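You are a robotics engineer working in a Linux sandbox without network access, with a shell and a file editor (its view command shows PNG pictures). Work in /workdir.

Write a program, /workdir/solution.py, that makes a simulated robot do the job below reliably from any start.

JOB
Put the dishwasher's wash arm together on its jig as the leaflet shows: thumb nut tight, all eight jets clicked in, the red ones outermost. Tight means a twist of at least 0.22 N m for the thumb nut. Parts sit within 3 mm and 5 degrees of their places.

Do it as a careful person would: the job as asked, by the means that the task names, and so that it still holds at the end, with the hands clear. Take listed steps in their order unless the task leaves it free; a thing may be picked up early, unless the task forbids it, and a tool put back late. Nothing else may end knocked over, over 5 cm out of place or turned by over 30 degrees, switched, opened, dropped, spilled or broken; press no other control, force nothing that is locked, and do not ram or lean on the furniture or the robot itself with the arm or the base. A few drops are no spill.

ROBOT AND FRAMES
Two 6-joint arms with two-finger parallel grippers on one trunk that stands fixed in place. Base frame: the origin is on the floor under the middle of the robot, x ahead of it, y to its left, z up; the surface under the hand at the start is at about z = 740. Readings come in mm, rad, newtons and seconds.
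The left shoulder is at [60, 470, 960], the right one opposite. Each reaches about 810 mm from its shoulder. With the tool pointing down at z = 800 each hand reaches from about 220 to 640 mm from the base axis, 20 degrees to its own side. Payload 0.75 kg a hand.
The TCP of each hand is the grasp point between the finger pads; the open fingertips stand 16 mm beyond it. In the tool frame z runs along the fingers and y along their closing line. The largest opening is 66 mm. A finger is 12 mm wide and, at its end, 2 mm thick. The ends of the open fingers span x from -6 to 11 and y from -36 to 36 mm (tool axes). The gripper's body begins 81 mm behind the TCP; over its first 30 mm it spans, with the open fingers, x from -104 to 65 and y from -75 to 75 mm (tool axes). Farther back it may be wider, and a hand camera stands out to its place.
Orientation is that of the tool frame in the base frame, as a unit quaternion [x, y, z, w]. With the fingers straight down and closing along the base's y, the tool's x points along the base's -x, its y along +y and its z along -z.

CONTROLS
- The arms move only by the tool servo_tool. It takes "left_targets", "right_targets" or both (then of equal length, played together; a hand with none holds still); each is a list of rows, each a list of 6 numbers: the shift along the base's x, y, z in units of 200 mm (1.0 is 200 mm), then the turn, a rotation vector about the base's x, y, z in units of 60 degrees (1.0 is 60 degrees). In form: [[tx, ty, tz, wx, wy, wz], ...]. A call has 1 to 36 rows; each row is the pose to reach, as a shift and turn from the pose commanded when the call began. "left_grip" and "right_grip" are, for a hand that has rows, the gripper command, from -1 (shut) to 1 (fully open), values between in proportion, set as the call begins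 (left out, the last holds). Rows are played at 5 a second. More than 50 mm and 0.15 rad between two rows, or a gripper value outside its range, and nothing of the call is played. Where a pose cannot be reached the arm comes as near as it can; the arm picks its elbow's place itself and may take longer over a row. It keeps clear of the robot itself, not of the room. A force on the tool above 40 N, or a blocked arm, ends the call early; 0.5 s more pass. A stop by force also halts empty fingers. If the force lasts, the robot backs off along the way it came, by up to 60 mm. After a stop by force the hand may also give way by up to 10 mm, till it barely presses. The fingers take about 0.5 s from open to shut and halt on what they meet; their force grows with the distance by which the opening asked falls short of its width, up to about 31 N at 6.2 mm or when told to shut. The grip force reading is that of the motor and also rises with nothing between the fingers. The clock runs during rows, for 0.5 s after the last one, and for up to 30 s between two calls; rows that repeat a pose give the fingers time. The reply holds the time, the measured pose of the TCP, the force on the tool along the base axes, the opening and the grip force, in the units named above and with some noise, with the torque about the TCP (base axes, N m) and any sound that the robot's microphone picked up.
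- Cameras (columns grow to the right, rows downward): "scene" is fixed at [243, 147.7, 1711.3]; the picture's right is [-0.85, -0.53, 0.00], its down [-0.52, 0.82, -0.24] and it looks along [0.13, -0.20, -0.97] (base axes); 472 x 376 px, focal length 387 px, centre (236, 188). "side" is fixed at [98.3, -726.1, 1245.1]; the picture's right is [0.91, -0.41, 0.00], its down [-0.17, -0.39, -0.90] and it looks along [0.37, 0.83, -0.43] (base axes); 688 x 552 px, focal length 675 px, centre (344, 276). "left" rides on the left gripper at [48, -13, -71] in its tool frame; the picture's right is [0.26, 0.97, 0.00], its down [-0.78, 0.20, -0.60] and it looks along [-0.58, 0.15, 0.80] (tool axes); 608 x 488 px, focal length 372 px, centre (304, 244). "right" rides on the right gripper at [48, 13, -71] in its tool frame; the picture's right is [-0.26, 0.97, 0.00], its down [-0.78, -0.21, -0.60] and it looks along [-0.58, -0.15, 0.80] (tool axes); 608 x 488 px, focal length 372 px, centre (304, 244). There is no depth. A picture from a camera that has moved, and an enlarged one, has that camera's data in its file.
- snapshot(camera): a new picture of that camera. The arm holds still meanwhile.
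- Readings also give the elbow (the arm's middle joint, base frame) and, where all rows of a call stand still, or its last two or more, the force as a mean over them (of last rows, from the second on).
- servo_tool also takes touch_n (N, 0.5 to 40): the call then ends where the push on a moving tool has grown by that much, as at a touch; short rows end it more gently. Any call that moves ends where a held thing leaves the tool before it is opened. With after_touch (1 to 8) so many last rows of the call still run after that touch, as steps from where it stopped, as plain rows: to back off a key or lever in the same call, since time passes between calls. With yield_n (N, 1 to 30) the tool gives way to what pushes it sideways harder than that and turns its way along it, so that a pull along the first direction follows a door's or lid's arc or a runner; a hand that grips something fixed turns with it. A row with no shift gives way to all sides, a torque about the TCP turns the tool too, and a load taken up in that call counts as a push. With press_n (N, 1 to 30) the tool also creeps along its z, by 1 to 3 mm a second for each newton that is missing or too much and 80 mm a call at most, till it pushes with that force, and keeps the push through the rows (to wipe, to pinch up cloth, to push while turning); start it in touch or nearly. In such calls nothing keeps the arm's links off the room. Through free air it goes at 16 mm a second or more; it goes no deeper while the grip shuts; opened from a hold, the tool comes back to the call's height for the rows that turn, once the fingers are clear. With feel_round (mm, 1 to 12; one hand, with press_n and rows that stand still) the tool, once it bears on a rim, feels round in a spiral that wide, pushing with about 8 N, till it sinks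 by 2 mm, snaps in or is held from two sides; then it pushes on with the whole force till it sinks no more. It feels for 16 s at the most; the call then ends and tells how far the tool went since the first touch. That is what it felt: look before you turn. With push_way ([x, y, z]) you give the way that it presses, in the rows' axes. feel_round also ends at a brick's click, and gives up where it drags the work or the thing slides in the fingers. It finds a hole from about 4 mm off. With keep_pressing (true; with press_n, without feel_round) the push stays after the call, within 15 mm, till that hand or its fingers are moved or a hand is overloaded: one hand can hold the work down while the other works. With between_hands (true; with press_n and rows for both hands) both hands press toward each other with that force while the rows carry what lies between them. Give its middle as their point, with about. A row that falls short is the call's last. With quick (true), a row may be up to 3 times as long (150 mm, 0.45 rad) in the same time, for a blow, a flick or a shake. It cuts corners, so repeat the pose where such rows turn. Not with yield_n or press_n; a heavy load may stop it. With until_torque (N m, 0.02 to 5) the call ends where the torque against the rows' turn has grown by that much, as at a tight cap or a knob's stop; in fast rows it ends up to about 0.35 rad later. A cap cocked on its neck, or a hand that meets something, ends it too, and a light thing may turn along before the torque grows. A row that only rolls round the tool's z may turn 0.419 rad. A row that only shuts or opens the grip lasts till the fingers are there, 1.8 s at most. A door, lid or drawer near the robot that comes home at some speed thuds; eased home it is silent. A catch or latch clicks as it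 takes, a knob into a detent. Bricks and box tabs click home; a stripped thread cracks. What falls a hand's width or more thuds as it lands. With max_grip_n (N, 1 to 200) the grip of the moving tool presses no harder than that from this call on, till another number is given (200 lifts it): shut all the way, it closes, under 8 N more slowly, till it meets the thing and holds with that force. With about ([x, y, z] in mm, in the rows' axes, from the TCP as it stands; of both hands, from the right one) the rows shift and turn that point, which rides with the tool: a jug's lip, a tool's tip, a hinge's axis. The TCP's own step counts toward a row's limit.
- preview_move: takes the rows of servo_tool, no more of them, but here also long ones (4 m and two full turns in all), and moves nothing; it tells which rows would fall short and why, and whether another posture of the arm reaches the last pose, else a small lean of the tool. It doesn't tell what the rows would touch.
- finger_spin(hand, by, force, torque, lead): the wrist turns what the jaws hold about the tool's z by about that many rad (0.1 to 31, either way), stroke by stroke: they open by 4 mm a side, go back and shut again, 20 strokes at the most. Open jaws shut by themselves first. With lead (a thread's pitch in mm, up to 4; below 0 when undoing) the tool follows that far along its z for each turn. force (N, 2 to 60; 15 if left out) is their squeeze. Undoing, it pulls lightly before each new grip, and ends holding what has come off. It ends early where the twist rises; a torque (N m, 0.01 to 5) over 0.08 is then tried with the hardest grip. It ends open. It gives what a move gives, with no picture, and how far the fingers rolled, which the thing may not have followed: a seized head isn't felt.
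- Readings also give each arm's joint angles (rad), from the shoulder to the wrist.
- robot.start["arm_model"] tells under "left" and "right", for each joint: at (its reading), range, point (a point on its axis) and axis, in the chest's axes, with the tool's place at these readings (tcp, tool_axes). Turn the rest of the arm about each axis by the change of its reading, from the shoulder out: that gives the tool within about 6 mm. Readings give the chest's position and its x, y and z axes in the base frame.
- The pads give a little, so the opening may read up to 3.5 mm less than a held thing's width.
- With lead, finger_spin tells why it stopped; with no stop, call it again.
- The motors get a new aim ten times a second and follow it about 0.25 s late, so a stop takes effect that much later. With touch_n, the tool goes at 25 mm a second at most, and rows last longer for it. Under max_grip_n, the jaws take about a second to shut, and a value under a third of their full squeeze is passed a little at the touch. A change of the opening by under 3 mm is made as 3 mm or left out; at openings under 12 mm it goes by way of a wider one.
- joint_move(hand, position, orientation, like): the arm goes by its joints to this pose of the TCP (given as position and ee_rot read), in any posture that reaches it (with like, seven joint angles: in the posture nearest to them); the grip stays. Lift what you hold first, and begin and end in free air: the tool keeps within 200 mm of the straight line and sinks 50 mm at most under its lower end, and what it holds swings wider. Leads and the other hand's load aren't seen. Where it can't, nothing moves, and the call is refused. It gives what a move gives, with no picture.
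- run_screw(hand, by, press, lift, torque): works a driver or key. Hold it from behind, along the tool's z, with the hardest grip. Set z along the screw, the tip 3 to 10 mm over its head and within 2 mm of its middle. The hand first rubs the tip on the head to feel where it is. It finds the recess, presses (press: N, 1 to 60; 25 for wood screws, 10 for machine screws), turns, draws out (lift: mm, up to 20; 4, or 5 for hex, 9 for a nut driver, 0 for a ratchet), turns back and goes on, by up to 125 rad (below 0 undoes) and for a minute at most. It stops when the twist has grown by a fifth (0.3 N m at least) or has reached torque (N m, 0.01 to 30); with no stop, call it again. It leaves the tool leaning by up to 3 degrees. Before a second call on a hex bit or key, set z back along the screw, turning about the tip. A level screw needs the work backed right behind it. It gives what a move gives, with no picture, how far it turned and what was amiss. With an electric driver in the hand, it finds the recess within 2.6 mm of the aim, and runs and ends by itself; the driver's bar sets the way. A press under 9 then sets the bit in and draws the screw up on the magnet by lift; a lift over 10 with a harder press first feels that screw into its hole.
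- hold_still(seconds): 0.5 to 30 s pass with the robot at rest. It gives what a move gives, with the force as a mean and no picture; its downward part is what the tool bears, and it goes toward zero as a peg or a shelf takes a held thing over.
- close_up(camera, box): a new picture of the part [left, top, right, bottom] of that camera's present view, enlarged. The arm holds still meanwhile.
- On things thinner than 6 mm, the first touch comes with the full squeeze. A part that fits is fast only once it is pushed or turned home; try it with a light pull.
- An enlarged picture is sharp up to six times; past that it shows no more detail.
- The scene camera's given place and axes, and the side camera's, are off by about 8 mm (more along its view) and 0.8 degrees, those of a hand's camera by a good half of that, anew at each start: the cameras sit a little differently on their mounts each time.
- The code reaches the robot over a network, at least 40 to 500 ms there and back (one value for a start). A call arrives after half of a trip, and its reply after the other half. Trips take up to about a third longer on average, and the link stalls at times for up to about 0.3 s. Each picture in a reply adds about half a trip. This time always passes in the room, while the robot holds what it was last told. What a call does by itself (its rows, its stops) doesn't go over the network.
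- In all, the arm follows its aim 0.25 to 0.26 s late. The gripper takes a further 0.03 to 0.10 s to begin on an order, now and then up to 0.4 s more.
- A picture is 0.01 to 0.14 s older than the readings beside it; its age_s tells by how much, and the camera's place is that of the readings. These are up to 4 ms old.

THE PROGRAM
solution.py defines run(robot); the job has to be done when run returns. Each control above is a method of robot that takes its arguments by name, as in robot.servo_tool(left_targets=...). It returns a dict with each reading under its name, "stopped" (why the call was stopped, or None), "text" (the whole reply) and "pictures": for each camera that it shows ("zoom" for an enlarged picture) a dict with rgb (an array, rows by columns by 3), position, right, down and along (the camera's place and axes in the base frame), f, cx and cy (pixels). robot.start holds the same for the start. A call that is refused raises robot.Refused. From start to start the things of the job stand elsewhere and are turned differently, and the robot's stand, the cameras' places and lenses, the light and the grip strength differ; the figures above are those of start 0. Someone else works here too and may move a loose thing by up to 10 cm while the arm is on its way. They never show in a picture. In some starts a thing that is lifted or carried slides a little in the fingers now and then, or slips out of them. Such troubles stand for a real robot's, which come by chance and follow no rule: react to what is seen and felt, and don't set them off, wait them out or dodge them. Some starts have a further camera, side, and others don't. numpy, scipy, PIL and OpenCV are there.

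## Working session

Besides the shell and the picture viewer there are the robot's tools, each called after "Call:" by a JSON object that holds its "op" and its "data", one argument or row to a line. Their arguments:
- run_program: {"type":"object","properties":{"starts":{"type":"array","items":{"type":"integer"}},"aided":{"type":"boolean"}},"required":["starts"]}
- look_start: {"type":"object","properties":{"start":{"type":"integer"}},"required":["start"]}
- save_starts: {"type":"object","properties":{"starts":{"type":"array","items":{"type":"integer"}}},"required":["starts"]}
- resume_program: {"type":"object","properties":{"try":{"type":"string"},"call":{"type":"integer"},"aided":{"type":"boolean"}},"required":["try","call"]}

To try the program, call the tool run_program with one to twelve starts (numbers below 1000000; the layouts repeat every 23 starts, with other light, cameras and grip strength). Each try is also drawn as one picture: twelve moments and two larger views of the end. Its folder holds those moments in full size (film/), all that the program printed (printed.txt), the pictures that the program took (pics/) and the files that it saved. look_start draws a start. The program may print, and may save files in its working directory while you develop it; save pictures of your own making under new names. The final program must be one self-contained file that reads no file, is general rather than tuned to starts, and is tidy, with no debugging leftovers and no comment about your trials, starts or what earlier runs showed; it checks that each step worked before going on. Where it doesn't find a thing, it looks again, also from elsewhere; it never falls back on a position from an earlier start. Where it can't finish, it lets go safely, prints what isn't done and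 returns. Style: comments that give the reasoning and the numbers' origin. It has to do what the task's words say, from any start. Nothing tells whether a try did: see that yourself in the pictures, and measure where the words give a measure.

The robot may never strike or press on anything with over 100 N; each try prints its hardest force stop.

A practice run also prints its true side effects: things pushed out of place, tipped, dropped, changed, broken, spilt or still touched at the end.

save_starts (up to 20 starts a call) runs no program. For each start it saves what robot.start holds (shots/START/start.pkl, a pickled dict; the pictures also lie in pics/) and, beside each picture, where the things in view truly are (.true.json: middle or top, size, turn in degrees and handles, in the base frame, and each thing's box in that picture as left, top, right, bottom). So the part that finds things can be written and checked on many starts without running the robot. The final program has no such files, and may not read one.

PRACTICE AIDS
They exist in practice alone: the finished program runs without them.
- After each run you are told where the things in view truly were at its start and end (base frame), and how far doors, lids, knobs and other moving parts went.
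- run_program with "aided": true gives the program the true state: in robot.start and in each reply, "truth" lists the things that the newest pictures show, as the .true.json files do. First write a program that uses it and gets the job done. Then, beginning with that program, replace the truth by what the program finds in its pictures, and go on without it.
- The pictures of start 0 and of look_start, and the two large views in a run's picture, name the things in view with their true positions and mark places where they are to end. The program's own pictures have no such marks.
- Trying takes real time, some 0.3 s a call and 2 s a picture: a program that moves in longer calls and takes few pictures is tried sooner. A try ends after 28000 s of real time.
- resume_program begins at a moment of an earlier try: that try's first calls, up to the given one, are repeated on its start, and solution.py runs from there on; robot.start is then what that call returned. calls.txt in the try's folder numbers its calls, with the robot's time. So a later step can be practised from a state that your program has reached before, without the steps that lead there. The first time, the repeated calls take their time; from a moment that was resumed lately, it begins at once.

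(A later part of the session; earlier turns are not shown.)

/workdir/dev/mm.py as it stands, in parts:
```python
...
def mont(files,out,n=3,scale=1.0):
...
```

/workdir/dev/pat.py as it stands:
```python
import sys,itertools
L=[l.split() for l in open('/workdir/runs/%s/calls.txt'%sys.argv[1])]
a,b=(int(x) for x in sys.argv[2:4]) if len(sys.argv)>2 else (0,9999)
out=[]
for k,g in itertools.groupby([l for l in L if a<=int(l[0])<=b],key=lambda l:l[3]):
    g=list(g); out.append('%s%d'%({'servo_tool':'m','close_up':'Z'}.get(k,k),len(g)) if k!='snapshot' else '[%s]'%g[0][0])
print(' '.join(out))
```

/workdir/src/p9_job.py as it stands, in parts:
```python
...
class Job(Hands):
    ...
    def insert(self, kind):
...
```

Call:
{"op": "run_program", "data": {
  "starts": [35,36,37,38,39,40,41,42,43,44,45,96]
}}

```text
start 35: the program ran to its end; ended at 1740 s after 962 calls; force stops 0; side effects: none; picture: runs/069_start35/film.png
truly, at the start (base frame, mm): bearing bush middle [355.0, -88.0, 758.0], turned 151.0 degrees; wash arm middle [590.0, 203.0, 755.0], turned -85.0 degrees; thrust ring middle [407.0, -186.0, 747.0], turned -145.0 degrees; thumb nut middle [420.0, -95.0, 750.0], turned -40.0 degrees; blue jet middle [520.0, -20.0, 756.0], turned -28.0 degrees; blue jet middle [521.0, 267.0, 750.0], turned -24.0 degrees; blue jet middle [384.0, 15.0, 750.0], turned 101.0 degrees; red jet middle [454.0, 21.0, 750.0], turned -96.0 degrees; blue jet middle [482.0, -97.0, 750.0], turned -110.0 degrees; blue jet middle [436.0, 316.0, 748.0], turned -126.0 degrees; blue jet middle [659.0, 106.0, 750.0], turned 109.0 degrees; red jet middle [323.0, 278.0, 750.0], turned -122.0 degrees; jet drainer middle [395.0, 160.0, 749.0], turned -90.0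 degrees
truly, at the end (base frame, mm): bearing bush middle [520.0, 40.0, 788.0], turned 165.0 degrees; wash arm middle [520.0, 41.0, 793.0], turned -90.0 degrees; thrust ring middle [520.0, 40.0, 813.0], turned 156.0 degrees; thumb nut middle [520.0, 40.0, 828.0], turned -61.0 degrees; blue jet middle [520.0, 159.0, 802.0], turned -175.0 degrees; blue jet middle [520.0, 123.0, 802.0], turned -156.0 degrees; blue jet middle [519.0, -77.0, 802.0], turned -178.0 degrees; red jet middle [519.0, -113.0, 802.0], turned 174.0 degrees; blue jet middle [519.0, -5.0, 802.0], turned 180.0 degrees; blue jet middle [519.0, -41.0, 802.0], turned -33.0 degrees; blue jet middle [520.0, 87.0, 802.0], turned 167.0 degrees; red jet middle [520.0, 195.0, 802.0], turned -154.0 degrees
While trying to make room: the blue jet can't be taken as it lies
The wash arm is put together.

start 36: the program ran to its end; ended at 1240 s after 817 calls; force stops 0; side effects: none; picture: runs/069_start36/film.png
truly, at the start (base frame, mm): bearing bush middle [373.0, -97.0, 758.0], turned 29.0 degrees; wash arm middle [569.0, 131.0, 755.0], turned -89.0 degrees; thrust ring middle [355.0, -171.0, 747.0], turned -39.0 degrees; thumb nut middle [287.0, -88.0, 750.0], turned 46.0 degrees; blue jet middle [337.0, 308.0, 748.0], turned 24.0 degrees; blue jet middle [293.0, 11.0, 750.0], turned -3.0 degrees; blue jet middle [462.0, 112.0, 756.0], turned -144.0 degrees; red jet middle [276.0, 302.0, 748.0], turned -40.0 degrees; blue jet middle [381.0, -28.0, 750.0], turned 24.0 degrees; blue jet middle [488.0, -148.0, 750.0], turned -45.0 degrees; blue jet middle [535.0, -105.0, 750.0], turned 105.0 degrees; red jet middle [497.0, 15.0, 756.0], turned 9.0 degrees; jet drainer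 middle [345.0, 160.0, 749.0], turned -90.0 degrees
truly, at the end (base frame, mm): bearing bush middle [470.0, 40.0, 788.0], turned -30.0 degrees; wash arm middle [470.0, 41.0, 793.0], turned -90.0 degrees; thrust ring middle [470.0, 40.0, 813.0], turned -132.0 degrees; thumb nut middle [470.0, 40.0, 828.0], turned 56.0 degrees; blue jet middle [470.0, 123.0, 802.0], turned -164.0 degrees; blue jet middle [470.0, 87.0, 802.0], turned 168.0 degrees; blue jet middle [470.0, 159.0, 802.0], turned -155.0 degrees; red jet middle [470.0, -113.0, 802.0], turned -78.0 degrees; blue jet middle [470.0, -77.0, 802.0], turned -89.0 degrees; blue jet middle [470.0, -5.0, 802.0], turned -176.0 degrees; blue jet middle [470.0, -41.0, 802.0], turned -92.0 degrees; red jet middle [470.0, 195.0, 802.0], turned 102.0 degrees; jet drainer middle [345.0, 160.0, 749.0], turned -90.0 degrees
The wash arm is put together.

start 37: the program ran to its end; ended at 1332 s after 939 calls; force stops 0; side effects: none; picture: runs/069_start37/film.png
truly, at the start (base frame, mm): bearing bush middle [391.0, 23.0, 758.0], turned -146.0 degrees; wash arm middle [578.0, 230.0, 755.0], turned -88.0 degrees; thrust ring middle [537.0, -56.0, 747.0], turned -127.0 degrees; thumb nut middle [368.0, -130.0, 750.0], turned -68.0 degrees; blue jet middle [408.0, 144.0, 750.0], turned -91.0 degrees; blue jet middle [308.0, -69.0, 750.0], turned -104.0 degrees; blue jet middle [291.0, 345.0, 750.0], turned 176.0 degrees; red jet middle [343.0, 337.0, 750.0], turned -178.0 degrees; blue jet middle [400.0, 95.0, 750.0], turned -119.0 degrees; blue jet middle [444.0, 266.0, 750.0], turned -48.0 degrees; blue jet middle [279.0, 72.0, 750.0], turned -69.0 degrees; red jet middle [500.0,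 242.0, 750.0], turned 156.0 degrees; knurled nut middle [475.0, 595.0, 890.0], turned -90.0 degrees; spray guard middle [475.0, 595.0, 872.0], turned -90.0 degrees; black disc middle [475.0, 595.0, 868.0], turned -90.0 degrees; scrap tray middle [385.0, 450.0, 756.0], turned -90.0 degrees
truly, at the end (base frame, mm): bearing bush middle [470.0, 90.0, 788.0], turned -76.0 degrees; wash arm middle [469.0, 91.0, 793.0], turned -90.0 degrees; thrust ring middle [470.0, 90.0, 813.0], turned -97.0 degrees; thumb nut middle [470.0, 90.0, 828.0], turned -62.0 degrees; blue jet middle [469.0, 9.0, 802.0], turned 176.0 degrees; blue jet middle [470.0, 209.0, 802.0], turned 87.0 degrees; blue jet middle [470.0, 173.0, 802.0], turned 101.0 degrees; red jet middle [470.0, 245.0, 802.0], turned -102.0 degrees; blue jet middle [469.0, -27.0, 802.0], turned -122.0 degrees; blue jet middle [469.0, 45.0, 802.0], turned 167.0 degrees; blue jet middle [470.0, 137.0, 802.0], turned 100.0 degrees; red jet middle [469.0, -63.0, 802.0], turned 176.0 degrees; jet drainer middle [345.0, 210.0, 749.0], turned -90.0 degrees
While trying to put the bush on: the bush isn't where it was
While trying to put the bush on: the bush isn't where it was
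While trying to put the wash arm on: the wash arm doesn't go home
While trying to click in a red jet: the left arm was stopped in row 6 (left hand): the held thing left the tool; the commanded pose is now the measured one
The wash arm is put together.

start 38: the program ran to its end; ended at 1993 s after 1135 calls; force stops 1, the hardest at 41 N; side effects: none; picture: runs/069_start38/film.png
truly, at the start (base frame, mm): bearing bush middle [308.0, 41.0, 758.0], turned 132.0 degrees; wash arm middle [641.0, -54.0, 755.0], turned -81.0 degrees; thrust ring middle [350.0, -68.0, 747.0], turned 158.0 degrees; thumb nut middle [415.0, -134.0, 750.0], turned 4.0 degrees; blue jet middle [533.0, 235.0, 750.0], turned 2.0 degrees; blue jet middle [526.0, -173.0, 750.0], turned 87.0 degrees; blue jet middle [392.0, -12.0, 750.0], turned 167.0 degrees; red jet middle [349.0, -142.0, 750.0], turned -154.0 degrees; blue jet middle [580.0, 153.0, 750.0], turned 38.0 degrees; blue jet middle [563.0, -168.0, 750.0], turned -69.0 degrees; blue jet middle [651.0, 166.0, 750.0], turned 137.0 degrees; red jet middle [373.0, 241.0, 750.0], turned 131.0 degrees; jet drainer middle [395.0, 110.0, 749.0], turned -90.0 degrees; scrap tray middle [435.0, 350.0, 756.0], turned -90.0 degrees; knurled nut middle [525.0, 495.0, 890.0], turned -90.0 degrees; spray guard middle [525.0, 495.0, 872.0], turned -90.0 degrees
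truly, at the end (base frame, mm): bearing bush middle [520.0, -10.0, 788.0], turned 72.0 degrees; wash arm middle [519.0, -11.0, 793.0], turned -90.0 degrees; thrust ring middle [520.0, -10.0, 813.0], turned 127.0 degrees; thumb nut middle [520.0, -10.0, 828.0], turned -22.0 degrees; blue jet middle [520.0, 107.0, 802.0], turned 168.0 degrees; blue jet middle [519.0, -93.0, 802.0], turned -146.0 degrees; blue jet middle [519.0, -57.0, 802.0], turned -114.0 degrees; red jet middle [519.0, -165.0, 802.0], turned -94.0 degrees; blue jet middle [519.0, 35.0, 802.0], turned 93.0 degrees; blue jet middle [519.0, -129.0, 802.0], turned -94.0 degrees; blue jet middle [520.0, 71.0, 802.0], turned 49.0 degrees; red jet middle [520.0, 143.0, 802.0], turned 71.0 degrees
While trying to put the wash arm on: the wash arm has shifted too far in the fingers
While trying to put the wash arm on: the wash arm isn't in its place
While trying to put the thrust ring on: the thrust ring isn't where it was
While trying to put the thrust ring on: the thrust ring isn't where it was
While trying to click in a blue jet: the blue jet can't be taken as it lies
The wash arm is put together.

start 39: the program ran to its end; ended at 1469 s after 922 calls; force stops 0; side effects: none; picture: runs/069_start39/film.png
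truly, at the start (base frame, mm): bearing bush middle [632.0, -61.0, 758.0], turned -103.0 degrees; wash arm middle [592.0, 201.0, 755.0], turned 79.0 degrees; thrust ring middle [400.0, -101.0, 747.0], turned -114.0 degrees; thumb nut middle [318.0, -95.0, 750.0], turned 69.0 degrees; blue jet middle [461.0, 272.0, 750.0], turned -87.0 degrees; blue jet middle [372.0, -38.0, 750.0], turned -54.0 degrees; blue jet middle [434.0, -186.0, 750.0], turned -114.0 degrees; red jet middle [531.0, 125.0, 750.0], turned 144.0 degrees; blue jet middle [321.0, 4.0, 750.0], turned -65.0 degrees; blue jet middle [428.0, 175.0, 750.0], turned -78.0 degrees; blue jet middle [280.0, -200.0, 750.0], turned 119.0 degrees; red jet middle [399.0, 21.0, 750.0], turned -97.0 degrees; jet drainer middle [345.0, 160.0, 749.0], turned -90.0 degrees; scrap tray middle [385.0, 400.0, 756.0], turned -90.0 degrees
truly, at the end (base frame, mm): bearing bush middle [470.0, 40.0, 788.0], turned -66.0 degrees; wash arm middle [470.0, 40.0, 793.0], turned 90.0 degrees; thrust ring middle [470.0, 40.0, 813.0], turned -58.0 degrees; thumb nut middle [470.0, 40.0, 828.0], turned -8.0 degrees; blue jet middle [470.0, 158.0, 802.0], turned 78.0 degrees; blue jet middle [470.0, -6.0, 802.0], turned -155.0 degrees; blue jet middle [470.0, -42.0, 802.0], turned -77.0 degrees; red jet middle [469.0, -114.0, 802.0], turned -65.0 degrees; blue jet middle [470.0, 122.0, 802.0], turned 78.0 degrees; blue jet middle [470.0, 86.0, 802.0], turned 102.0 degrees; blue jet middle [470.0, -78.0, 802.0], turned -89.0 degrees; red jet middle [471.0, 194.0, 802.0], turned 74.0 degrees; jet drainer middle [345.0, 160.0, 749.0], turned -90.0 degrees
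While trying to click in a blue jet: the blue jet isn't seen in the fingers
The wash arm is put together.

start 40: the program ran to its end; ended at 1667 s after 979 calls; force stops 0; side effects: none; picture: runs/069_start40/film.png
truly, at the start (base frame, mm): bearing bush middle [421.0, -163.0, 758.0], turned -65.0 degrees; wash arm middle [576.0, 23.0, 755.0], turned -78.0 degrees; thrust ring middle [313.0, -101.0, 747.0], turned -116.0 degrees; thumb nut middle [283.0, -175.0, 750.0], turned -58.0 degrees; blue jet middle [526.0, 286.0, 750.0], turned -121.0 degrees; blue jet middle [333.0, 278.0, 750.0], turned -179.0 degrees; blue jet middle [401.0, 216.0, 750.0], turned 125.0 degrees; red jet middle [464.0, 122.0, 756.0], turned 161.0 degrees; blue jet middle [483.0, 240.0, 750.0], turned 103.0 degrees; blue jet middle [322.0, 10.0, 750.0], turned -67.0 degrees; blue jet middle [467.0, 308.0, 748.0], turned -102.0 degrees; red jet middle [389.0, -18.0, 750.0], turned -167.0 degrees; jet drainer middle [345.0, 160.0, 749.0], turned -90.0 degrees; scrap tray middle [385.0, 400.0, 756.0], turned -90.0 degrees
truly, at the end (base frame, mm): bearing bush middle [470.0, 40.0, 788.0], turned -106.0 degrees; wash arm middle [470.0, 41.0, 793.0], turned -90.0 degrees; thrust ring middle [470.0, 40.0, 813.0], turned 168.0 degrees; thumb nut middle [470.0, 40.0, 828.0], turned -166.0 degrees; blue jet middle [471.0, 87.0, 802.0], turned 77.0 degrees; blue jet middle [471.0, 159.0, 802.0], turned 88.0 degrees; blue jet middle [470.0, -5.0, 802.0], turned -81.0 degrees; red jet middle [471.0, 195.0, 802.0], turned 78.0 degrees; blue jet middle [470.0, -41.0, 802.0], turned 176.0 degrees; blue jet middle [470.0, -77.0, 802.0], turned -101.0 degrees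; blue jet middle [471.0, 123.0, 802.0], turned 146.0 degrees; red jet middle [470.0, -113.0, 802.0], turned -102.0 degrees; jet drainer middle [345.0, 160.0, 749.0], turned -90.0 degrees
While trying to put the wash arm on: the left arm was stopped in row 6 (left hand): the held thing left the tool; the commanded pose is now the measured one
While trying to click in a blue jet: the blue jet isn't where it was
While trying to click in a blue jet: a blue jet isn't where it was
The wash arm is put together.

start 41: the program ran to its end; ended at 1550 s after 1059 calls; force stops 0; side effects: none; picture: runs/069_start41/film.png
truly, at the start (base frame, mm): bearing bush middle [434.0, -135.0, 758.0], turned 175.0 degrees; wash arm middle [652.0, -47.0, 755.0], turned 89.0 degrees; thrust ring middle [401.0, -76.0, 747.0], turned -116.0 degrees; thumb nut middle [385.0, -242.0, 750.0], turned -47.0 degrees; blue jet middle [419.0, -12.0, 750.0], turned -103.0 degrees; blue jet middle [508.0, -88.0, 756.0], turned -42.0 degrees; blue jet middle [492.0, -216.0, 750.0], turned -39.0 degrees; red jet middle [541.0, -171.0, 750.0], turned -15.0 degrees; blue jet middle [592.0, 53.0, 750.0], turned -137.0 degrees; blue jet middle [486.0, -141.0, 750.0], turned -35.0 degrees; blue jet middle [340.0, -13.0, 750.0], turned -95.0 degrees; red jet middle [547.0, 204.0, 750.0], turned -144.0 degrees; jet drainer middle [395.0, 110.0, 749.0], turned -90.0 degrees; scrap tray middle [435.0, 350.0, 756.0], turned -90.0 degrees
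truly, at the end (base frame, mm): bearing bush middle [520.0, -10.0, 788.0], turned 110.0 degrees; wash arm middle [519.0, -10.0, 793.0], turned 90.0 degrees; thrust ring middle [520.0, -10.0, 813.0], turned -163.0 degrees; thumb nut middle [520.0, -10.0, 828.0], turned -125.0 degrees; blue jet middle [519.0, 36.0, 802.0], turned 117.0 degrees; blue jet middle [520.0, -128.0, 802.0], turned 130.0 degrees; blue jet middle [519.0, -92.0, 802.0], turned -109.0 degrees; red jet middle [520.0, -164.0, 802.0], turned -93.0 degrees; blue jet middle [519.0, 108.0, 802.0], turned -149.0 degrees; blue jet middle [519.0, 72.0, 802.0], turned -90.0 degrees; blue jet middle [519.0, -56.0, 802.0], turned -95.0 degrees; red jet middle [519.0, 144.0, 802.0], turned -177.0 degrees
While trying to put the wash arm on: the right hand lands on something
While trying to click in a red jet: the red jet isn't where it was
While trying to click in a red jet: a red jet isn't where it was
The wash arm is put together.

start 42: the program ran to its end; ended at 1608 s after 1086 calls; force stops 0; side effects: none; picture: runs/069_start42/film.png
truly, at the start (base frame, mm): bearing bush middle [621.0, 226.0, 758.0], turned -33.0 degrees; wash arm middle [648.0, -87.0, 755.0], turned 91.0 degrees; thrust ring middle [552.0, -236.0, 747.0], turned 66.0 degrees; thumb nut middle [352.0, -193.0, 750.0], turned -60.0 degrees; blue jet middle [476.0, 181.0, 750.0], turned 10.0 degrees; blue jet middle [580.0, 23.0, 750.0], turned -56.0 degrees; blue jet middle [425.0, -84.0, 750.0], turned 127.0 degrees; red jet middle [305.0, 199.0, 748.0], turned 40.0 degrees; blue jet middle [536.0, 115.0, 750.0], turned 2.0 degrees; blue jet middle [362.0, -65.0, 750.0], turned 50.0 degrees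; blue jet middle [313.0, 55.0, 750.0], turned 122.0 degrees; red jet middle [486.0, 230.0, 750.0], turned 172.0 degrees; jet drainer middle [395.0, 110.0, 749.0], turned -90.0 degrees; scrap tray middle [435.0, 350.0, 756.0], turned -90.0 degrees
truly, at the end (base frame, mm): bearing bush middle [520.0, -10.0, 788.0], turned 165.0 degrees; wash arm middle [520.0, -10.0, 793.0], turned 90.0 degrees; thrust ring middle [520.0, -10.0, 813.0], turned 73.0 degrees; thumb nut middle [520.0, -10.0, 828.0], turned -123.0 degrees; blue jet middle [520.0, 36.0, 802.0], turned 94.0 degrees; blue jet middle [520.0, 72.0, 802.0], turned 168.0 degrees; blue jet middle [520.0, -56.0, 802.0], turned -114.0 degrees; red jet middle [520.0, -164.0, 802.0], turned 176.0 degrees; blue jet middle [520.0, 108.0, 802.0], turned 168.0 degrees; blue jet middle [520.0, -92.0, 802.0], turned -168.0 degrees; blue jet middle [520.0, -128.0, 802.0], turned -79.0 degrees; red jet middle [520.0, 144.0, 802.0], turned -178.0 degrees
While trying to put the bush on: the left arm was stopped in row 13 (left hand): the held thing left the tool; the commanded pose is now the measured one
While trying to put the bush on: the left arm was stopped in row 6 (left hand): the held thing left the tool; the commanded pose is now the measured one
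The wash arm is put together.

start 43: the program ran to its end; ended at 1485 s after 762 calls; force stops 0; side effects: none; picture: runs/069_start43/film.png
truly, at the start (base frame, mm): bearing bush middle [292.0, 211.0, 758.0], turned 162.0 degrees; wash arm middle [524.0, 60.0, 755.0], turned -89.0 degrees; thrust ring middle [428.0, 131.0, 747.0], turned 99.0 degrees; thumb nut middle [459.0, -251.0, 750.0], turned 47.0 degrees; blue jet middle [393.0, -186.0, 750.0], turned 118.0 degrees; blue jet middle [417.0, 219.0, 748.0], turned -31.0 degrees; blue jet middle [344.0, -66.0, 750.0], turned 94.0 degrees; red jet middle [373.0, -254.0, 750.0], turned -11.0 degrees; blue jet middle [330.0, -140.0, 750.0], turned 121.0 degrees; blue jet middle [614.0, -59.0, 750.0], turned -75.0 degrees; blue jet middle [297.0, -278.0, 750.0], turned 121.0 degrees; red jet middle [589.0, 22.0, 750.0], turned -123.0 degrees; jet drainer middle [345.0, 60.0, 749.0], turned -90.0 degrees; scrap tray middle [385.0, 300.0, 756.0], turned -90.0 degrees; knurled nut middle [475.0, 445.0, 890.0], turned -90.0 degrees; spray guard middle [475.0, 445.0, 872.0], turned -90.0 degrees
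truly, at the end (base frame, mm): bearing bush middle [470.0, -60.0, 788.0], turned -129.0 degrees; wash arm middle [470.0, -59.0, 793.0], turned -90.0 degrees; thrust ring middle [470.0, -60.0, 813.0], turned 23.0 degrees; thumb nut middle [470.0, -60.0, 828.0], turned -32.0 degrees; blue jet middle [470.0, 23.0, 802.0], turned -154.0 degrees; blue jet middle [470.0, 59.0, 802.0], turned 11.0 degrees; blue jet middle [469.0, -141.0, 802.0], turned 173.0 degrees; red jet middle [469.0, -213.0, 802.0], turned 47.0 degrees; blue jet middle [470.0, -13.0, 802.0], turned 34.0 degrees; blue jet middle [470.0, -105.0, 802.0], turned -32.0 degrees; blue jet middle [469.0, -177.0, 802.0], turned 162.0 degrees; red jet middle [470.0, 95.0, 802.0], turned 123.0 degrees
While trying to click in a blue jet: the right arm was stopped in row 7 (right hand): the held thing left the tool; the commanded pose is now the measured one
The wash arm is put together.

start 44: the program ran to its end; ended at 1425 s after 921 calls; force stops 0; side effects: none; picture: runs/069_start44/film.png
truly, at the start (base frame, mm): bearing bush middle [518.0, -71.0, 758.0], turned 163.0 degrees; wash arm middle [645.0, 116.0, 755.0], turned -90.0 degrees; thrust ring middle [426.0, 25.0, 747.0], turned 66.0 degrees; thumb nut middle [431.0, -54.0, 750.0], turned 150.0 degrees; blue jet middle [585.0, 337.0, 750.0], turned 4.0 degrees; blue jet middle [433.0, 89.0, 750.0], turned 137.0 degrees; blue jet middle [332.0, 119.0, 750.0], turned 154.0 degrees; red jet middle [509.0, 125.0, 756.0], turned -144.0 degrees; blue jet middle [350.0, 40.0, 750.0], turned 61.0 degrees; blue jet middle [363.0, -127.0, 750.0], turned -96.0 degrees; blue jet middle [321.0, 278.0, 750.0], turned 172.0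 degrees; red jet middle [516.0, 159.0, 756.0], turned -81.0 degrees; jet drainer middle [395.0, 210.0, 749.0], turned -90.0 degrees
truly, at the end (base frame, mm): bearing bush middle [520.0, 90.0, 788.0], turned 135.0 degrees; wash arm middle [520.0, 89.0, 793.0], turned -90.0 degrees; thrust ring middle [520.0, 90.0, 813.0], turned 64.0 degrees; thumb nut middle [520.0, 90.0, 828.0], turned 165.0 degrees; blue jet middle [520.0, 7.0, 802.0], turned 176.0 degrees; blue jet middle [520.0, 135.0, 802.0], turned 117.0 degrees; blue jet middle [520.0, 43.0, 802.0], turned 170.0 degrees; red jet middle [521.0, 243.0, 802.0], turned 138.0 degrees; blue jet middle [520.0, -29.0, 802.0], turned -115.0 degrees; blue jet middle [521.0, 207.0, 802.0], turned 107.0 degrees; blue jet middle [521.0, 171.0, 802.0], turned 99.0 degrees; red jet middle [520.0, -65.0, 802.0], turned 160.0 degrees
The wash arm is put together.

start 45: the program ran to its end; ended at 1840 s after 953 calls; force stops 0; side effects: none; picture: runs/069_start45/film.png
truly, at the start (base frame, mm): bearing bush middle [349.0, -110.0, 758.0], turned 146.0 degrees; wash arm middle [640.0, 84.0, 755.0], turned -88.0 degrees; thrust ring middle [617.0, -156.0, 747.0], turned -151.0 degrees; thumb nut middle [358.0, -211.0, 750.0], turned 114.0 degrees; blue jet middle [608.0, 58.0, 750.0], turned -171.0 degrees; blue jet middle [531.0, -199.0, 750.0], turned -113.0 degrees; blue jet middle [307.0, 171.0, 748.0], turned 18.0 degrees; red jet middle [406.0, -45.0, 750.0], turned 9.0 degrees; blue jet middle [327.0, 259.0, 748.0], turned 98.0 degrees; blue jet middle [532.0, 279.0, 750.0], turned -83.0 degrees; blue jet middle [463.0, -182.0, 750.0], turned -87.0 degrees; red jet middle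 [422.0, -105.0, 750.0], turned 48.0 degrees; jet drainer middle [395.0, 110.0, 749.0], turned -90.0 degrees; scrap tray middle [435.0, 350.0, 756.0], turned -90.0 degrees; knurled nut middle [525.0, 495.0, 890.0], turned -90.0 degrees; spray guard middle [525.0, 495.0, 872.0], turned -90.0 degrees
truly, at the end (base frame, mm): bearing bush middle [520.0, -10.0, 788.0], turned 51.0 degrees; wash arm middle [520.0, -9.0, 793.0], turned -90.0 degrees; thrust ring middle [520.0, -10.0, 813.0], turned -137.0 degrees; thumb nut middle [520.0, -10.0, 828.0], turned 65.0 degrees; blue jet middle [520.0, 109.0, 802.0], turned -167.0 degrees; blue jet middle [520.0, -55.0, 802.0], turned -115.0 degrees; blue jet middle [520.0, 73.0, 802.0], turned 92.0 degrees; red jet middle [519.0, -163.0, 802.0], turned -103.0 degrees; blue jet middle [519.0, -91.0, 802.0], turned 143.0 degrees; blue jet middle [520.0, 37.0, 802.0], turned 115.0 degrees; blue jet middle [519.0, -127.0, 802.0], turned -93.0 degrees; red jet middle [520.0, 145.0, 802.0], turned 119.0 degrees
While trying to make room: the blue jet can't be taken as it lies
While trying to click in a blue jet: the blue jet can't be taken as it lies
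The wash arm is put together.

start 96: the program ran to its end; ended at 1205 s after 824 calls; force stops 0; side effects: none; picture: runs/069_start96/film.png
truly, at the start (base frame, mm): bearing bush middle [395.0, 184.0, 758.0], turned -131.0 degrees; wash arm middle [514.0, 50.0, 755.0], turned -93.0 degrees; thrust ring middle [340.0, -176.0, 747.0], turned -31.0 degrees; thumb nut middle [445.0, -290.0, 750.0], turned -117.0 degrees; blue jet middle [336.0, -122.0, 750.0], turned 11.0 degrees; blue jet middle [342.0, -70.0, 750.0], turned 91.0 degrees; blue jet middle [346.0, 14.0, 750.0], turned -15.0 degrees; red jet middle [505.0, -165.0, 750.0], turned 154.0 degrees; blue jet middle [389.0, -71.0, 756.0], turned 46.0 degrees; blue jet middle [294.0, -158.0, 750.0], turned -86.0 degrees; blue jet middle [451.0, 104.0, 750.0], turned 159.0 degrees; red jet middle [350.0, 78.0, 750.0], turned -83.0 degrees; jet drainer middle [295.0, 60.0, 749.0], turned -90.0 degrees; scrap tray middle [335.0, 300.0, 756.0], turned -90.0 degrees; knurled nut middle [425.0, 445.0, 890.0], turned -90.0 degrees; spray guard middle [425.0, 445.0, 872.0], turned -90.0 degrees
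truly, at the end (base frame, mm): bearing bush middle [420.0, -60.0, 788.0], turned -101.0 degrees; wash arm middle [420.0, -59.0, 793.0], turned -90.0 degrees; thrust ring middle [420.0, -60.0, 813.0], turned -135.0 degrees; thumb nut middle [420.0, -60.0, 828.0], turned 75.0 degrees; blue jet middle [420.0, -141.0, 802.0], turned -78.0 degrees; blue jet middle [419.0, -13.0, 802.0], turned 168.0 degrees; blue jet middle [419.0, 23.0, 802.0], turned -125.0 degrees; red jet middle [420.0, -213.0, 802.0], turned -62.0 degrees; blue jet middle [420.0, -105.0, 802.0], turned -64.0 degrees; blue jet middle [420.0, -177.0, 802.0], turned -74.0 degrees; blue jet middle [419.0, 59.0, 802.0], turned 78.0 degrees; red jet middle [419.0, 95.0, 802.0], turned 56.0 degrees; jet drainer middle [294.0, 60.0, 749.0], turned -90.0 degrees; scrap tray middle [335.0, 300.0, 756.0], turned -90.0 degrees
The wash arm is put together.
```

```bash
cd /workdir; cmp solution.py dev/final_v2.py && echo same; ls runs/069_start38/film; python -c "
from PIL import Image; print(Image.open('runs/069_start38/film.png').size)"; cat dev/mm.py
```

```text
same
00_0s.png
01_57s.png
02_110s.png
03_187s.png
04_288s.png
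05_449s.png
06_729s.png
07_899s.png
08_1106s.png
09_1363s.png
10_1676s.png
11_1993s.png
(1280, 1000)
import sys,cv2,numpy as np
def mont(files,out,n=3,scale=1.0):
    ims=[]
    for f in files:
        im=cv2.imread(f) if isinstance(f,str) else f.copy()
        if scale!=1: im=cv2.resize(im,None,fx=scale,fy=scale,interpolation=cv2.INTER_AREA)
        if isinstance(f,str): cv2.putText(im,f.split('/')[-1][:-4],(4,14),0,0.5,(0,255,255),1)
        ims.append(im)
    h=max(i.shape[0] for i in ims); w=max(i.shape[1] for i in ims)
    o=np.zeros((h*((len(ims)+n-1)//n),w*min(n,len(ims)),3),np.uint8)
    for k,i in enumerate(ims): o[k//n*h:k//n*h+i.shape[0],k%n*w:k%n*w+i.shape[1]]=i
    cv2.imwrite(out,o)
if __name__=='__main__':
    mont(sys.argv[3:],'/workdir/dev/m.png',int(sys.argv[1]),float(sys.argv[2]))
```

View /workdir/runs/069_start38/film.png

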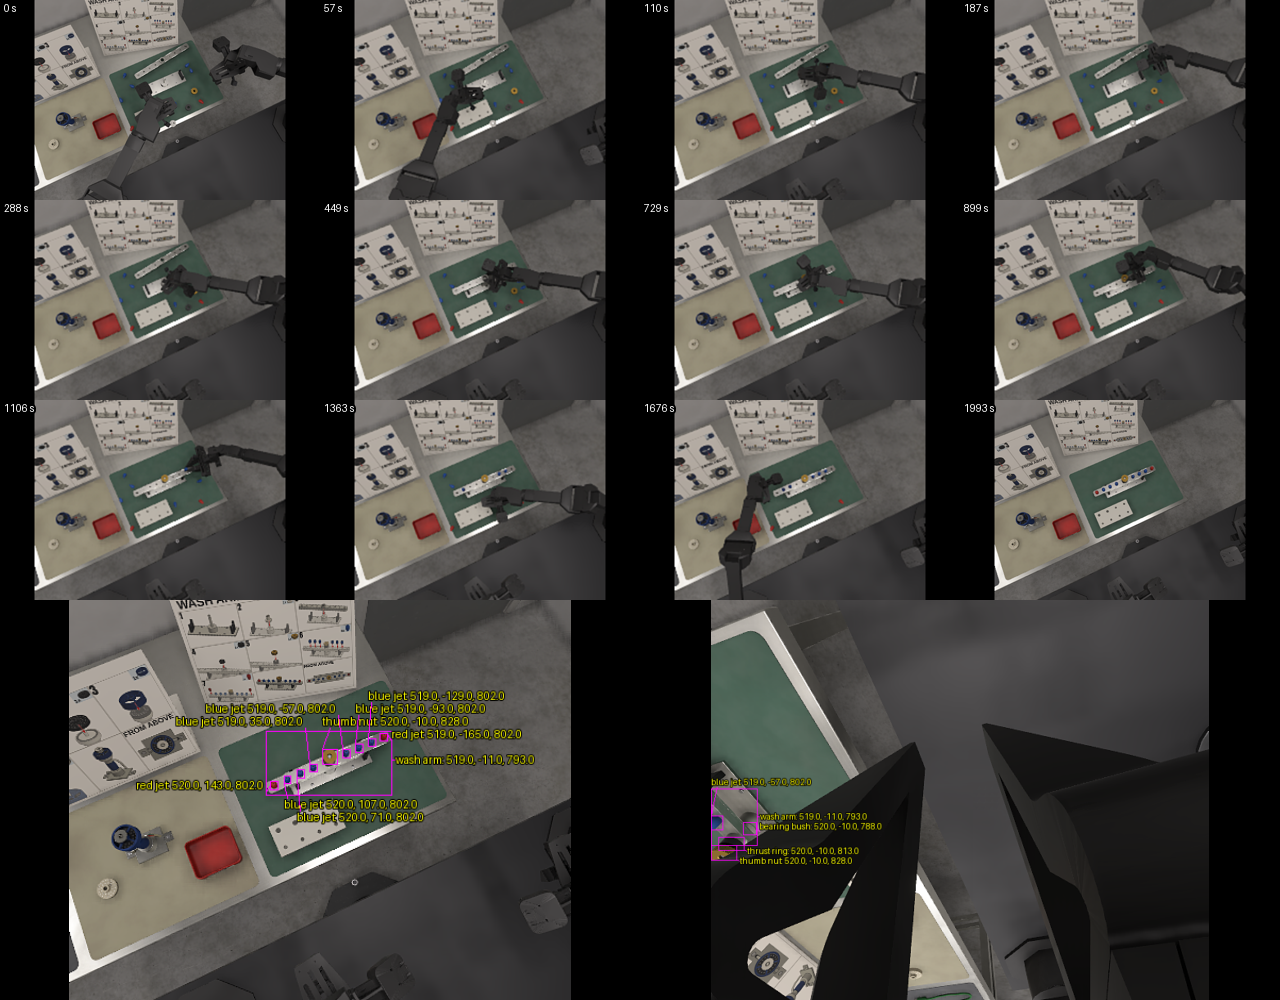

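```bash
cd /workdir && python - <<'E'
import cv2,glob,numpy as np,sys
sys.path.insert(0,'dev')
from mm import mont
ims=[]
for s in [35,36,37,38,39,40,41,42,43,44,45,96]:
    f=sorted(glob.glob(f'runs/069_start{s}/film/11_*.png'))[0]; im=cv2.imread(f)
    im=(255*(im/255.)**.75).astype(np.uint8); cv2.putText(im,str(s),(4,18),0,.7,(0,255,255),2); ims.append(im)
print(ims[0].shape)
mont(ims,'dev/m.png',4,1.0)
E
for s in 35 36 37 38 39 40 41 42 43 44 45 96; do echo "== $s"; python dev/pat.py 069_start$s | fold -w 230; done
```

```text
(400, 640, 3)
== 35
m6 Z12 m2 [21] m1 [23] m1 [25] m1 [27] m1 [29] m1 [31] m1 [33] m2 [36] m5 [42] m1 [44] m1 [46] m1 [48] m1 [50] m1 [52] m1 [54] m2 [57] m5 [63] m1 [65] m15 [81] m1 [83] m13 [97] m1 [99] m4 [104] m1 [106] m10 [117] m4 [122] m12 [135
] m1 [137] m9 [147] m1 [149] m27 [177] m4 [182] m1 [184] m7 [192] m1 [194] m1 [196] m1 [198] m21 [220] m2 [223] m34 [258] m1 [260] m7 [268] m1 [270] m15 [286] m2 [289] m1 [291] m8 [300] m1 [302] m1 [304] m12 [317] m6 [324] m148 [4
73] m5 [479] m1 [481] m8 [490] m2 [493] m1 [495] m24 [520] m1 [522] m9 [532] m3 [536] m25 [562] m1 [564] m7 [572] m1 [574] m12 [587] m1 [589] m11 [601] m3 [605] m24 [630] m1 [632] m6 [639] m2 [642] m12 [655] m1 [657] m8 [666] m2 [
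669] m25 [695] m1 [697] m6 [704] m5 [710] m25 [736] m2 [739] m22 [763] m1 [765] m10 [776] m2 [779] m10 [790] m1 [792] m6 [799] m3 [803] m24 [828] m1 [830] m7 [838] m1 [840] m10 [851] m1 [853] m7 [861] m2 [864] m1 [866] m28 [895] m
1 [897] m10 [908] m1 [910] m14 [925] m1 [927] m7 [935] m3 [939] m23
== 36
m6 Z12 m2 [21] m1 [23] m1 [25] m1 [27] m1 [29] m1 [31] m1 [33] m2 [36] m5 [42] m1 [44] m1 [46] m1 [48] m1 [50] m1 [52] m1 [54] m2 [57] m5 [63] m1 [65] m13 [79] m1 [81] m14 [96] m1 [98] m13 [112] m1 [114] m12 [127] m1 [129] m7 [137
] m2 [140] m20 [161] m6 [168] m1 [170] m7 [178] m1 [180] m1 [182] m19 [202] m6 [209] m1 [211] m6 [218] m4 [223] m21 [245] m6 [252] m1 [254] m8 [263] m1 [265] m18 [284] m3 [288] m94 [383] m3 [387] m1 [389] m8 [398] m2 [401] m25 [42
7] m1 [429] m8 [438] m3 [442] m1 [444] m25 [470] m1 [472] m7 [480] m3 [484] m23 [508] m1 [510] m13 [524] m3 [528] m26 [555] m1 [557] m6 [564] m1 [566] m15 [582] m1 [584] m14 [599] m3 [603] m27 [631] m2 [634] m17 [653] m1 [655] m7 
[663] m1 [665] m12 [678] m1 [680] m8 [689] m3 [693] m24 [718] m1 [720] m7 [728] m2 [731] m1 [733] m22 [756] m1 [758] m7 [766] m2 [769] m10 [780] m1 [782] m8 [791] m3 [795] m1 [797] m20
== 37
m6 Z18 m2 [27] m1 [29] m1 [31] m1 [33] m1 [35] m1 [37] m1 [39] m2 [42] m5 [48] m1 [50] m1 [52] m1 [54] m1 [56] m1 [58] m1 [60] m2 [63] m5 [69] m1 [71] m10 [82] m1 [84] m14 [99] m1 [101] m2 [104] m2 Z12 m4 [123] m1 [125] m10 [136] 
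m4 [141] m24 [166] m5 [172] m1 [174] m8 [183] m1 [185] m1 [187] m20 [208] m2 [211] m26 [238] m24 [263] m1 [265] m8 [274] m1 [276] m1 [278] m24 [303] m2 [306] m1 [308] m11 [320] m1 [322] m1 [324] m16 [341] m2 [344] m63 [408] m2 [41
1] m1 [413] m7 [421] m3 [425] m25 [451] m1 [453] m6 [460] m3 [464] m8 [473] m1 [475] m7 [483] m3 [487] m21 [509] m1 [511] m7 [519] m1 [521] m10 [532] m1 [534] m6 [541] m2 [544] m1 [546] m20 [567] m1 [569] m9 [579] m2 [582] m10 [59
3] m1 [595] m7 [603] m3 [607] m1 [609] m26 [636] m1 [638] m11 [650] m1 [652] m13 [666] m1 [668] m7 [676] m3 [680] m1 [682] m20 [703] m1 [705] m9 [715] m3 [719] m13 [733] m1 [735] m6 [742] m3 [746] m26 [773] m1 [775] m11 [787] m4 Z
12 m3 [807] m1 [809] m11 [821] m1 [823] m12 [836] m1 [838] m7 [846] m3 [850] m20 [871] m1 [873] m13 [887] m2 [890] m12 [903] m1 [905] m6 [912] m3 [916] m1 [918] m21
== 38
m6 Z15 m2 [24] m1 [26] m1 [28] m1 [30] m1 [32] m1 [34] m1 [36] m2 [39] m5 [45] m1 [47] m1 [49] m1 [51] m1 [53] m1 [55] m1 [57] m2 [60] m2 [63] m1 [65] m6 [72] m4 [77] m14 [92] m1 [94] m7 [102] m3 [106] m12 [119] m1 [121] m6 [128] 
m4 [133] m1 [135] m27 [163] m6 [170] m1 [172] m11 [184] m5 [190] m4 Z9 m3 [207] m1 [209] m22 [232] m1 [234] m1 [236] m22 [259] m3 Z9 m4 [276] m20 [297] m1 [299] m2 [302] m3 Z9 m4 [319] m1 [321] m7 [329] m1 [331] m20 [352] m2 [355]
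 m1 [357] m7 [365] m1 [367] m24 [392] m4 [397] m199 [597] m2 [600] m1 [602] m7 [610] m3 [614] m21 [636] m1 [638] m9 [648] m2 [651] m23 [675] m4 [680] m1 [682] m16 [699] m4 [704] m12 [717] m1 [719] m7 [727] m3 [731] m23 [755] m1 [7
57] m7 [765] m2 [768] m11 [780] m1 [782] m7 [790] m3 [794] m23 [818] m2 [821] m20 [843] m1 [845] m18 [864] m2 [867] m13 [881] m1 [883] m9 [893] m3 [897] m22 [920] m2 [923] m18 [943] m1 [945] m7 [953] m2 [956] m10 [967] m1 [969] m7
 [977] m3 [981] m27 [1009] m1 [1011] m8 [1020] m2 [1023] m13 [1037] m1 [1039] m7 [1047] m3 [1051] m21 [1073] m1 [1075] m7 [1083] m2 [1086] m12 [1099] m1 [1101] m6 [1108] m3 [1112] m23
== 39
m6 Z15 m2 [24] m1 [26] m1 [28] m1 [30] m1 [32] m1 [34] m1 [36] m2 [39] m5 [45] m1 [47] m1 [49] m1 [51] m1 [53] m1 [55] m1 [57] m2 [60] m2 [63] m1 [65] m6 [72] m5 [78] m1 [80] m25 [106] m6 [113] m1 [115] m11 [127] m1 [129] m1 [131]
 m22 [154] m5 [160] m1 [162] m8 [171] m2 [174] m19 [194] m3 [198] m1 [200] m7 [208] m4 [213] m1 [215] m15 [231] m5 [237] m115 [353] m4 [358] m1 [360] m7 [368] m3 [372] m19 [392] m5 [398] m23 [423] m1 [425] m7 [433] m1 [435] m12 [4
48] m1 [450] m7 [458] m3 [462] m25 [488] m1 [490] m7 [498] m2 [501] m11 [513] m1 [515] m7 [523] m2 [526] m3 [530] m10 Z9 m2 [552] m1 [554] m7 [562] m3 [566] m22 [589] m1 [591] m7 [599] m1 [601] m13 [615] m1 [617] m7 [625] m3 [629]
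 m25 [655] m1 [657] m7 [665] m1 [667] m14 [682] m1 [684] m7 [692] m3 [696] m27 [724] m1 [726] m12 [739] m1 [741] m9 [751] m1 [753] m6 [760] m3 [764] m23 [788] m1 [790] m11 [802] m1 [804] m14 [819] m1 [821] m8 [830] m3 [834] m1 [83
6] m23 [860] m1 [862] m10 [873] m3 [877] m11 [889] m1 [891] m7 [899] m3 [903] m1 [905] m17
== 40
m6 Z12 m2 [21] m1 [23] m1 [25] m1 [27] m1 [29] m1 [31] m1 [33] m2 [36] m5 [42] m1 [44] m1 [46] m1 [48] m1 [50] m1 [52] m1 [54] m2 [57] m5 [63] m1 [65] m13 [79] m1 [81] m12 [94] m1 [96] m11 [108] m3 [112] m13 [126] m1 [128] m6 [135
] m1 [137] m24 [162] m5 [168] m1 [170] m20 Z9 m3 [203] m1 [205] m8 [214] m1 [216] m1 [218] m20 [239] m4 [244] m27 [272] m1 [274] m6 [281] m2 [284] m17 [302] m3 [306] m1 [308] m8 [317] m2 [320] m1 [322] m24 [347] m5 [353] m125 [479
] m3 [483] m1 [485] m2 [488] m2 Z9 m3 [503] m1 [505] m11 [517] m4 [522] m21 [544] m1 [546] m6 [553] m1 [555] m12 [568] m1 [570] m8 [579] m3 [583] m22 [606] m1 [608] m9 [618] m1 [620] m10 [631] m1 [633] m6 [640] m3 [644] m24 [669] 
m1 [671] m16 [688] m3 [692] m11 [704] m1 [706] m7 [714] m3 [718] m1 [720] m19 [740] m1 [742] m8 [751] m1 [753] m11 [765] m1 [767] m6 [774] m2 [777] m26 [804] m1 [806] m11 [818] m3 [822] m11 [834] m1 [836] m6 [843] m3 [847] m22 [87
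0] m1 [872] m14 [887] m3 [891] m27 [919] m1 [921] m6 [928] m3 [932] m11 [944] m1 [946] m7 [954] m2 [957] m1 [959] m20
== 41
m6 Z15 m2 [24] m1 [26] m1 [28] m1 [30] m1 [32] m1 [34] m1 [36] m2 [39] m5 [45] m1 [47] m1 [49] m1 [51] m1 [53] m1 [55] m1 [57] m2 [60] m4 [65] m1 [67] m8 [76] m1 [78] m14 [93] m1 [95] m6 [102] m4 [107] m14 [122] m1 [124] m13 [138]
 m2 [141] m13 [155] m1 [157] m6 [164] m4 [169] m1 [171] m28 [200] m5 [206] m14 Z9 m3 [233] m1 [235] m12 [248] m1 [250] m1 [252] m22 [275] m2 [278] m16 [295] m1 [297] m6 [304] m4 [309] m1 [311] m22 [334] m5 [340] m1 [342] m8 [351] 
m4 [356] m1 [358] m17 [376] m3 [380] m159 [540] m3 [544] m1 [546] m8 [555] m2 [558] m1 [560] m22 [583] m1 [585] m10 [596] m2 [599] m19 [619] m2 [622] m20 [644] m1 [646] m10 [657] m2 [660] m1 [662] m24 [687] m1 [689] m8 [698] m3 [7
02] m10 [713] m1 [715] m7 [723] m3 [727] m17 [745] m2 [748] m20 [770] m1 [772] m11 [784] m1 [786] m12 [799] m1 [801] m7 [809] m3 [813] m1 [815] m22 [838] m1 [840] m13 [854] m4 [859] m12 [872] m1 [874] m6 [881] m3 [885] m1 [887] m2
4 [912] m1 [914] m6 [921] m2 [924] m1 [926] m23 [950] m1 [952] m7 [960] m1 [962] m12 [975] m1 [977] m2 [980] m3 Z9 m3 [996] m1 [998] m9 [1008] m2 [1011] m12 [1024] m1 [1026] m7 [1034] m2 [1037] m22
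== 42
m6 Z16 m2 [25] m1 [27] m1 [29] m1 [31] m1 [33] m1 [35] m1 [37] m2 [40] m5 [46] m1 [48] m1 [50] m1 [52] m1 [54] m1 [56] m1 [58] m2 [61] m5 [67] m1 [69] m18 [88] m4 [93] m9 [103] m1 [105] m12 [118] m5 [124] m12 [137] m1 [139] m12 [1
52] m4 Z12 m3 [172] m1 [174] m11 [186] m4 Z12 m3 [206] m1 [208] m7 [216] m4 [221] m1 [223] m18 [242] m6 [249] m1 [251] m18 [270] m1 [272] m1 [274] m21 [296] m3 [300] m22 [323] m1 [325] m12 [338] m1 [340] m1 [342] m18 [361] m2 [364
] m1 [366] m8 [375] m2 [378] m1 [380] m18 [399] m4 [404] m180 [585] m5 [591] m1 [593] m6 [600] m3 [604] m25 [630] m1 [632] m12 [645] m3 [649] m25 [675] m1 [677] m11 [689] m2 [692] m11 [704] m1 [706] m8 [715] m3 [719] m25 [745] m1 
[747] m7 [755] m3 [759] m13 [773] m1 [775] m7 [783] m3 [787] m26 [814] m2 [817] m19 [838] m1 [840] m10 [851] m1 [853] m10 [864] m1 [866] m6 [873] m2 [876] m1 [878] m20 [899] m1 [901] m6 [908] m1 [910] m14 [925] m1 [927] m7 [935] m
3 [939] m25 [965] m1 [967] m8 [976] m1 [978] m13 [992] m1 [994] m6 [1001] m2 [1004] m20 [1025] m1 [1027] m8 [1036] m1 [1038] m13 [1052] m1 [1054] m7 [1062] m2 [1065] m21
== 43
m6 Z12 m2 [21] m1 [23] m1 [25] m1 [27] m1 [29] m1 [31] m1 [33] m2 [36] m5 [42] m1 [44] m1 [46] m1 [48] m1 [50] m1 [52] m1 [54] m2 [57] m4 [62] m1 [64] m10 [75] m3 [79] m14 [94] m1 [96] m13 [110] m1 [112] m14 [127] m1 [129] m7 [137
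] m2 [140] m22 [163] m4 [168] m1 [170] m6 [177] m1 [179] m1 [181] m1 [183] m22 [206] m3 [210] m1 [212] m7 [220] m2 [223] m19 [243] m6 [250] m1 [252] m7 [260] m4 [265] m16 [282] m2 [285] m69 [355] m3 [359] m1 [361] m12 [374] m3 Z9 
m2 [389] m1 [391] m7 [399] m2 [402] m19 [422] m1 [424] m7 [432] m2 [435] m19 [455] m1 [457] m6 [464] m3 [468] m21 [490] m1 [492] m7 [500] m3 [504] m11 [516] m1 [518] m6 [525] m3 [529] m24 [554] m1 [556] m8 [565] m2 [568] m10 [579]
 m1 [581] m7 [589] m3 [593] m21 [615] m1 [617] m7 [625] m3 [629] m11 [641] m1 [643] m6 [650] m2 [653] m1 [655] m26 [682] m1 [684] m8 [693] m3 [697] m26 [724] m1 [726] m7 [734] m3 [738] m24
== 44
m6 Z14 m2 [23] m1 [25] m1 [27] m1 [29] m1 [31] m1 [33] m1 [35] m2 [38] m5 [44] m1 [46] m1 [48] m1 [50] m1 [52] m1 [54] m1 [56] m2 [59] m5 [65] m1 [67] m8 [76] m1 [78] m13 [92] m1 [94] m12 [107] m2 [110] m15 [126] m1 [128] m6 [135]
 m5 [141] m1 [143] m24 [168] m5 [174] m1 [176] m12 [189] m1 [191] m1 [193] m22 [216] m2 [219] m1 [221] m7 [229] m1 [231] m1 [233] m21 [255] m2 [258] m1 [260] m8 [269] m1 [271] m1 [273] m20 [294] m3 [298] m104 [403] m3 [407] m1 [40
9] m7 [417] m3 [421] m30 [452] m1 [454] m12 [467] m3 [471] m12 [484] m1 [486] m7 [494] m2 [497] m1 [499] m23 [523] m2 [526] m19 [547] m1 [549] m8 [558] m2 [561] m13 [575] m1 [577] m9 [587] m2 [590] m22 [613] m2 [616] m19 [637] m1 
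[639] m7 [647] m1 [649] m15 [665] m1 [667] m8 [676] m3 [680] m30 [711] m1 [713] m6 [720] m1 [722] m13 [736] m1 [738] m6 [745] m3 [749] m1 [751] m24 [776] m1 [778] m9 [788] m2 [791] m10 [802] m1 [804] m6 [811] m3 [815] m23 [839] m1
 [841] m8 [850] m3 [854] m28 [883] m1 [885] m9 [895] m3 [899] m22
== 45
m6 Z14 m2 [23] m1 [25] m1 [27] m1 [29] m1 [31] m1 [33] m1 [35] m2 [38] m5 [44] m1 [46] m1 [48] m1 [50] m1 [52] m1 [54] m1 [56] m2 [59] m5 [65] m4 [70] m1 [72] m12 [85] m1 [87] m15 [103] m1 [105] m6 [112] m4 [117] m1 [119] m21 [141
] m5 [147] m1 [149] m11 [161] m1 [163] m1 [165] m1 [167] m21 [189] m6 [196] m1 [198] m10 [209] m1 [211] m1 [213] m26 [240] m2 [243] m1 [245] m8 [254] m1 [256] m15 [272] m4 [277] m140 [418] m5 [424] m1 [426] m8 [435] m2 [438] m24 [
463] m4 [468] m1 [470] m7 [478] m3 [482] m11 [494] m1 [496] m6 [503] m3 [507] m28 [536] m2 [539] m15 [556] m1 [558] m14 [573] m1 [575] m13 [589] m1 [591] m8 [600] m3 [604] m23 [628] m1 [630] m6 [637] m2 [640] m10 [651] m1 [653] m8
 [662] m3 [666] m27 [694] m1 [696] m7 [704] m3 [708] m13 [722] m1 [724] m9 [734] m3 [738] m19 [758] m1 [760] m10 [771] m4 [776] m9 [786] m1 [788] m7 [796] m3 [800] m23 [824] m2 [827] m16 [845] m1 [847] m9 [857] m2 [860] m1 [862] m
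22 [885] m1 [887] m8 [896] m2 [899] m13 [913] m1 [915] m7 [923] m3 [927] m1 [929] m24
== 96
m6 Z9 m2 [18] m1 [20] m1 [22] m1 [24] m1 [26] m1 [28] m1 [30] m2 [33] m5 [39] m1 [41] m1 [43] m1 [45] m1 [47] m1 [49] m1 [51] m2 [54] m4 [59] m1 [61] m8 [70] m2 [73] m12 [86] m1 [88] m10 [99] m1 [101] m12 [114] m1 [116] m11 [128] 
m1 [130] m1 [132] m22 [155] m2 [158] m1 [160] m6 [167] m1 [169] m1 [171] m23 [195] m2 [198] m23 [222] m1 [224] m7 [232] m2 [235] m20 [256] m4 [261] m1 [263] m10 [274] m3 [278] m13 [292] m5 [298] m66 [365] m5 [371] m1 [373] m7 [381
] m3 [385] m26 [412] m1 [414] m10 [425] m2 [428] m22 [451] m1 [453] m6 [460] m2 [463] m20 [484] m2 [487] m17 [506] m1 [508] m17 [526] m3 [530] m23 [554] m1 [556] m11 [568] m2 [571] m22 [594] m2 [597] m16 [615] m1 [617] m8 [626] m2
 [629] m10 [640] m1 [642] m7 [650] m3 [654] m22 [677] m2 [680] m15 [697] m1 [699] m6 [706] m1 [708] m12 [721] m1 [723] m6 [730] m3 [734] m25 [760] m1 [762] m10 [773] m1 [775] m12 [788] m1 [790] m7 [798] m3 [802] m22
```

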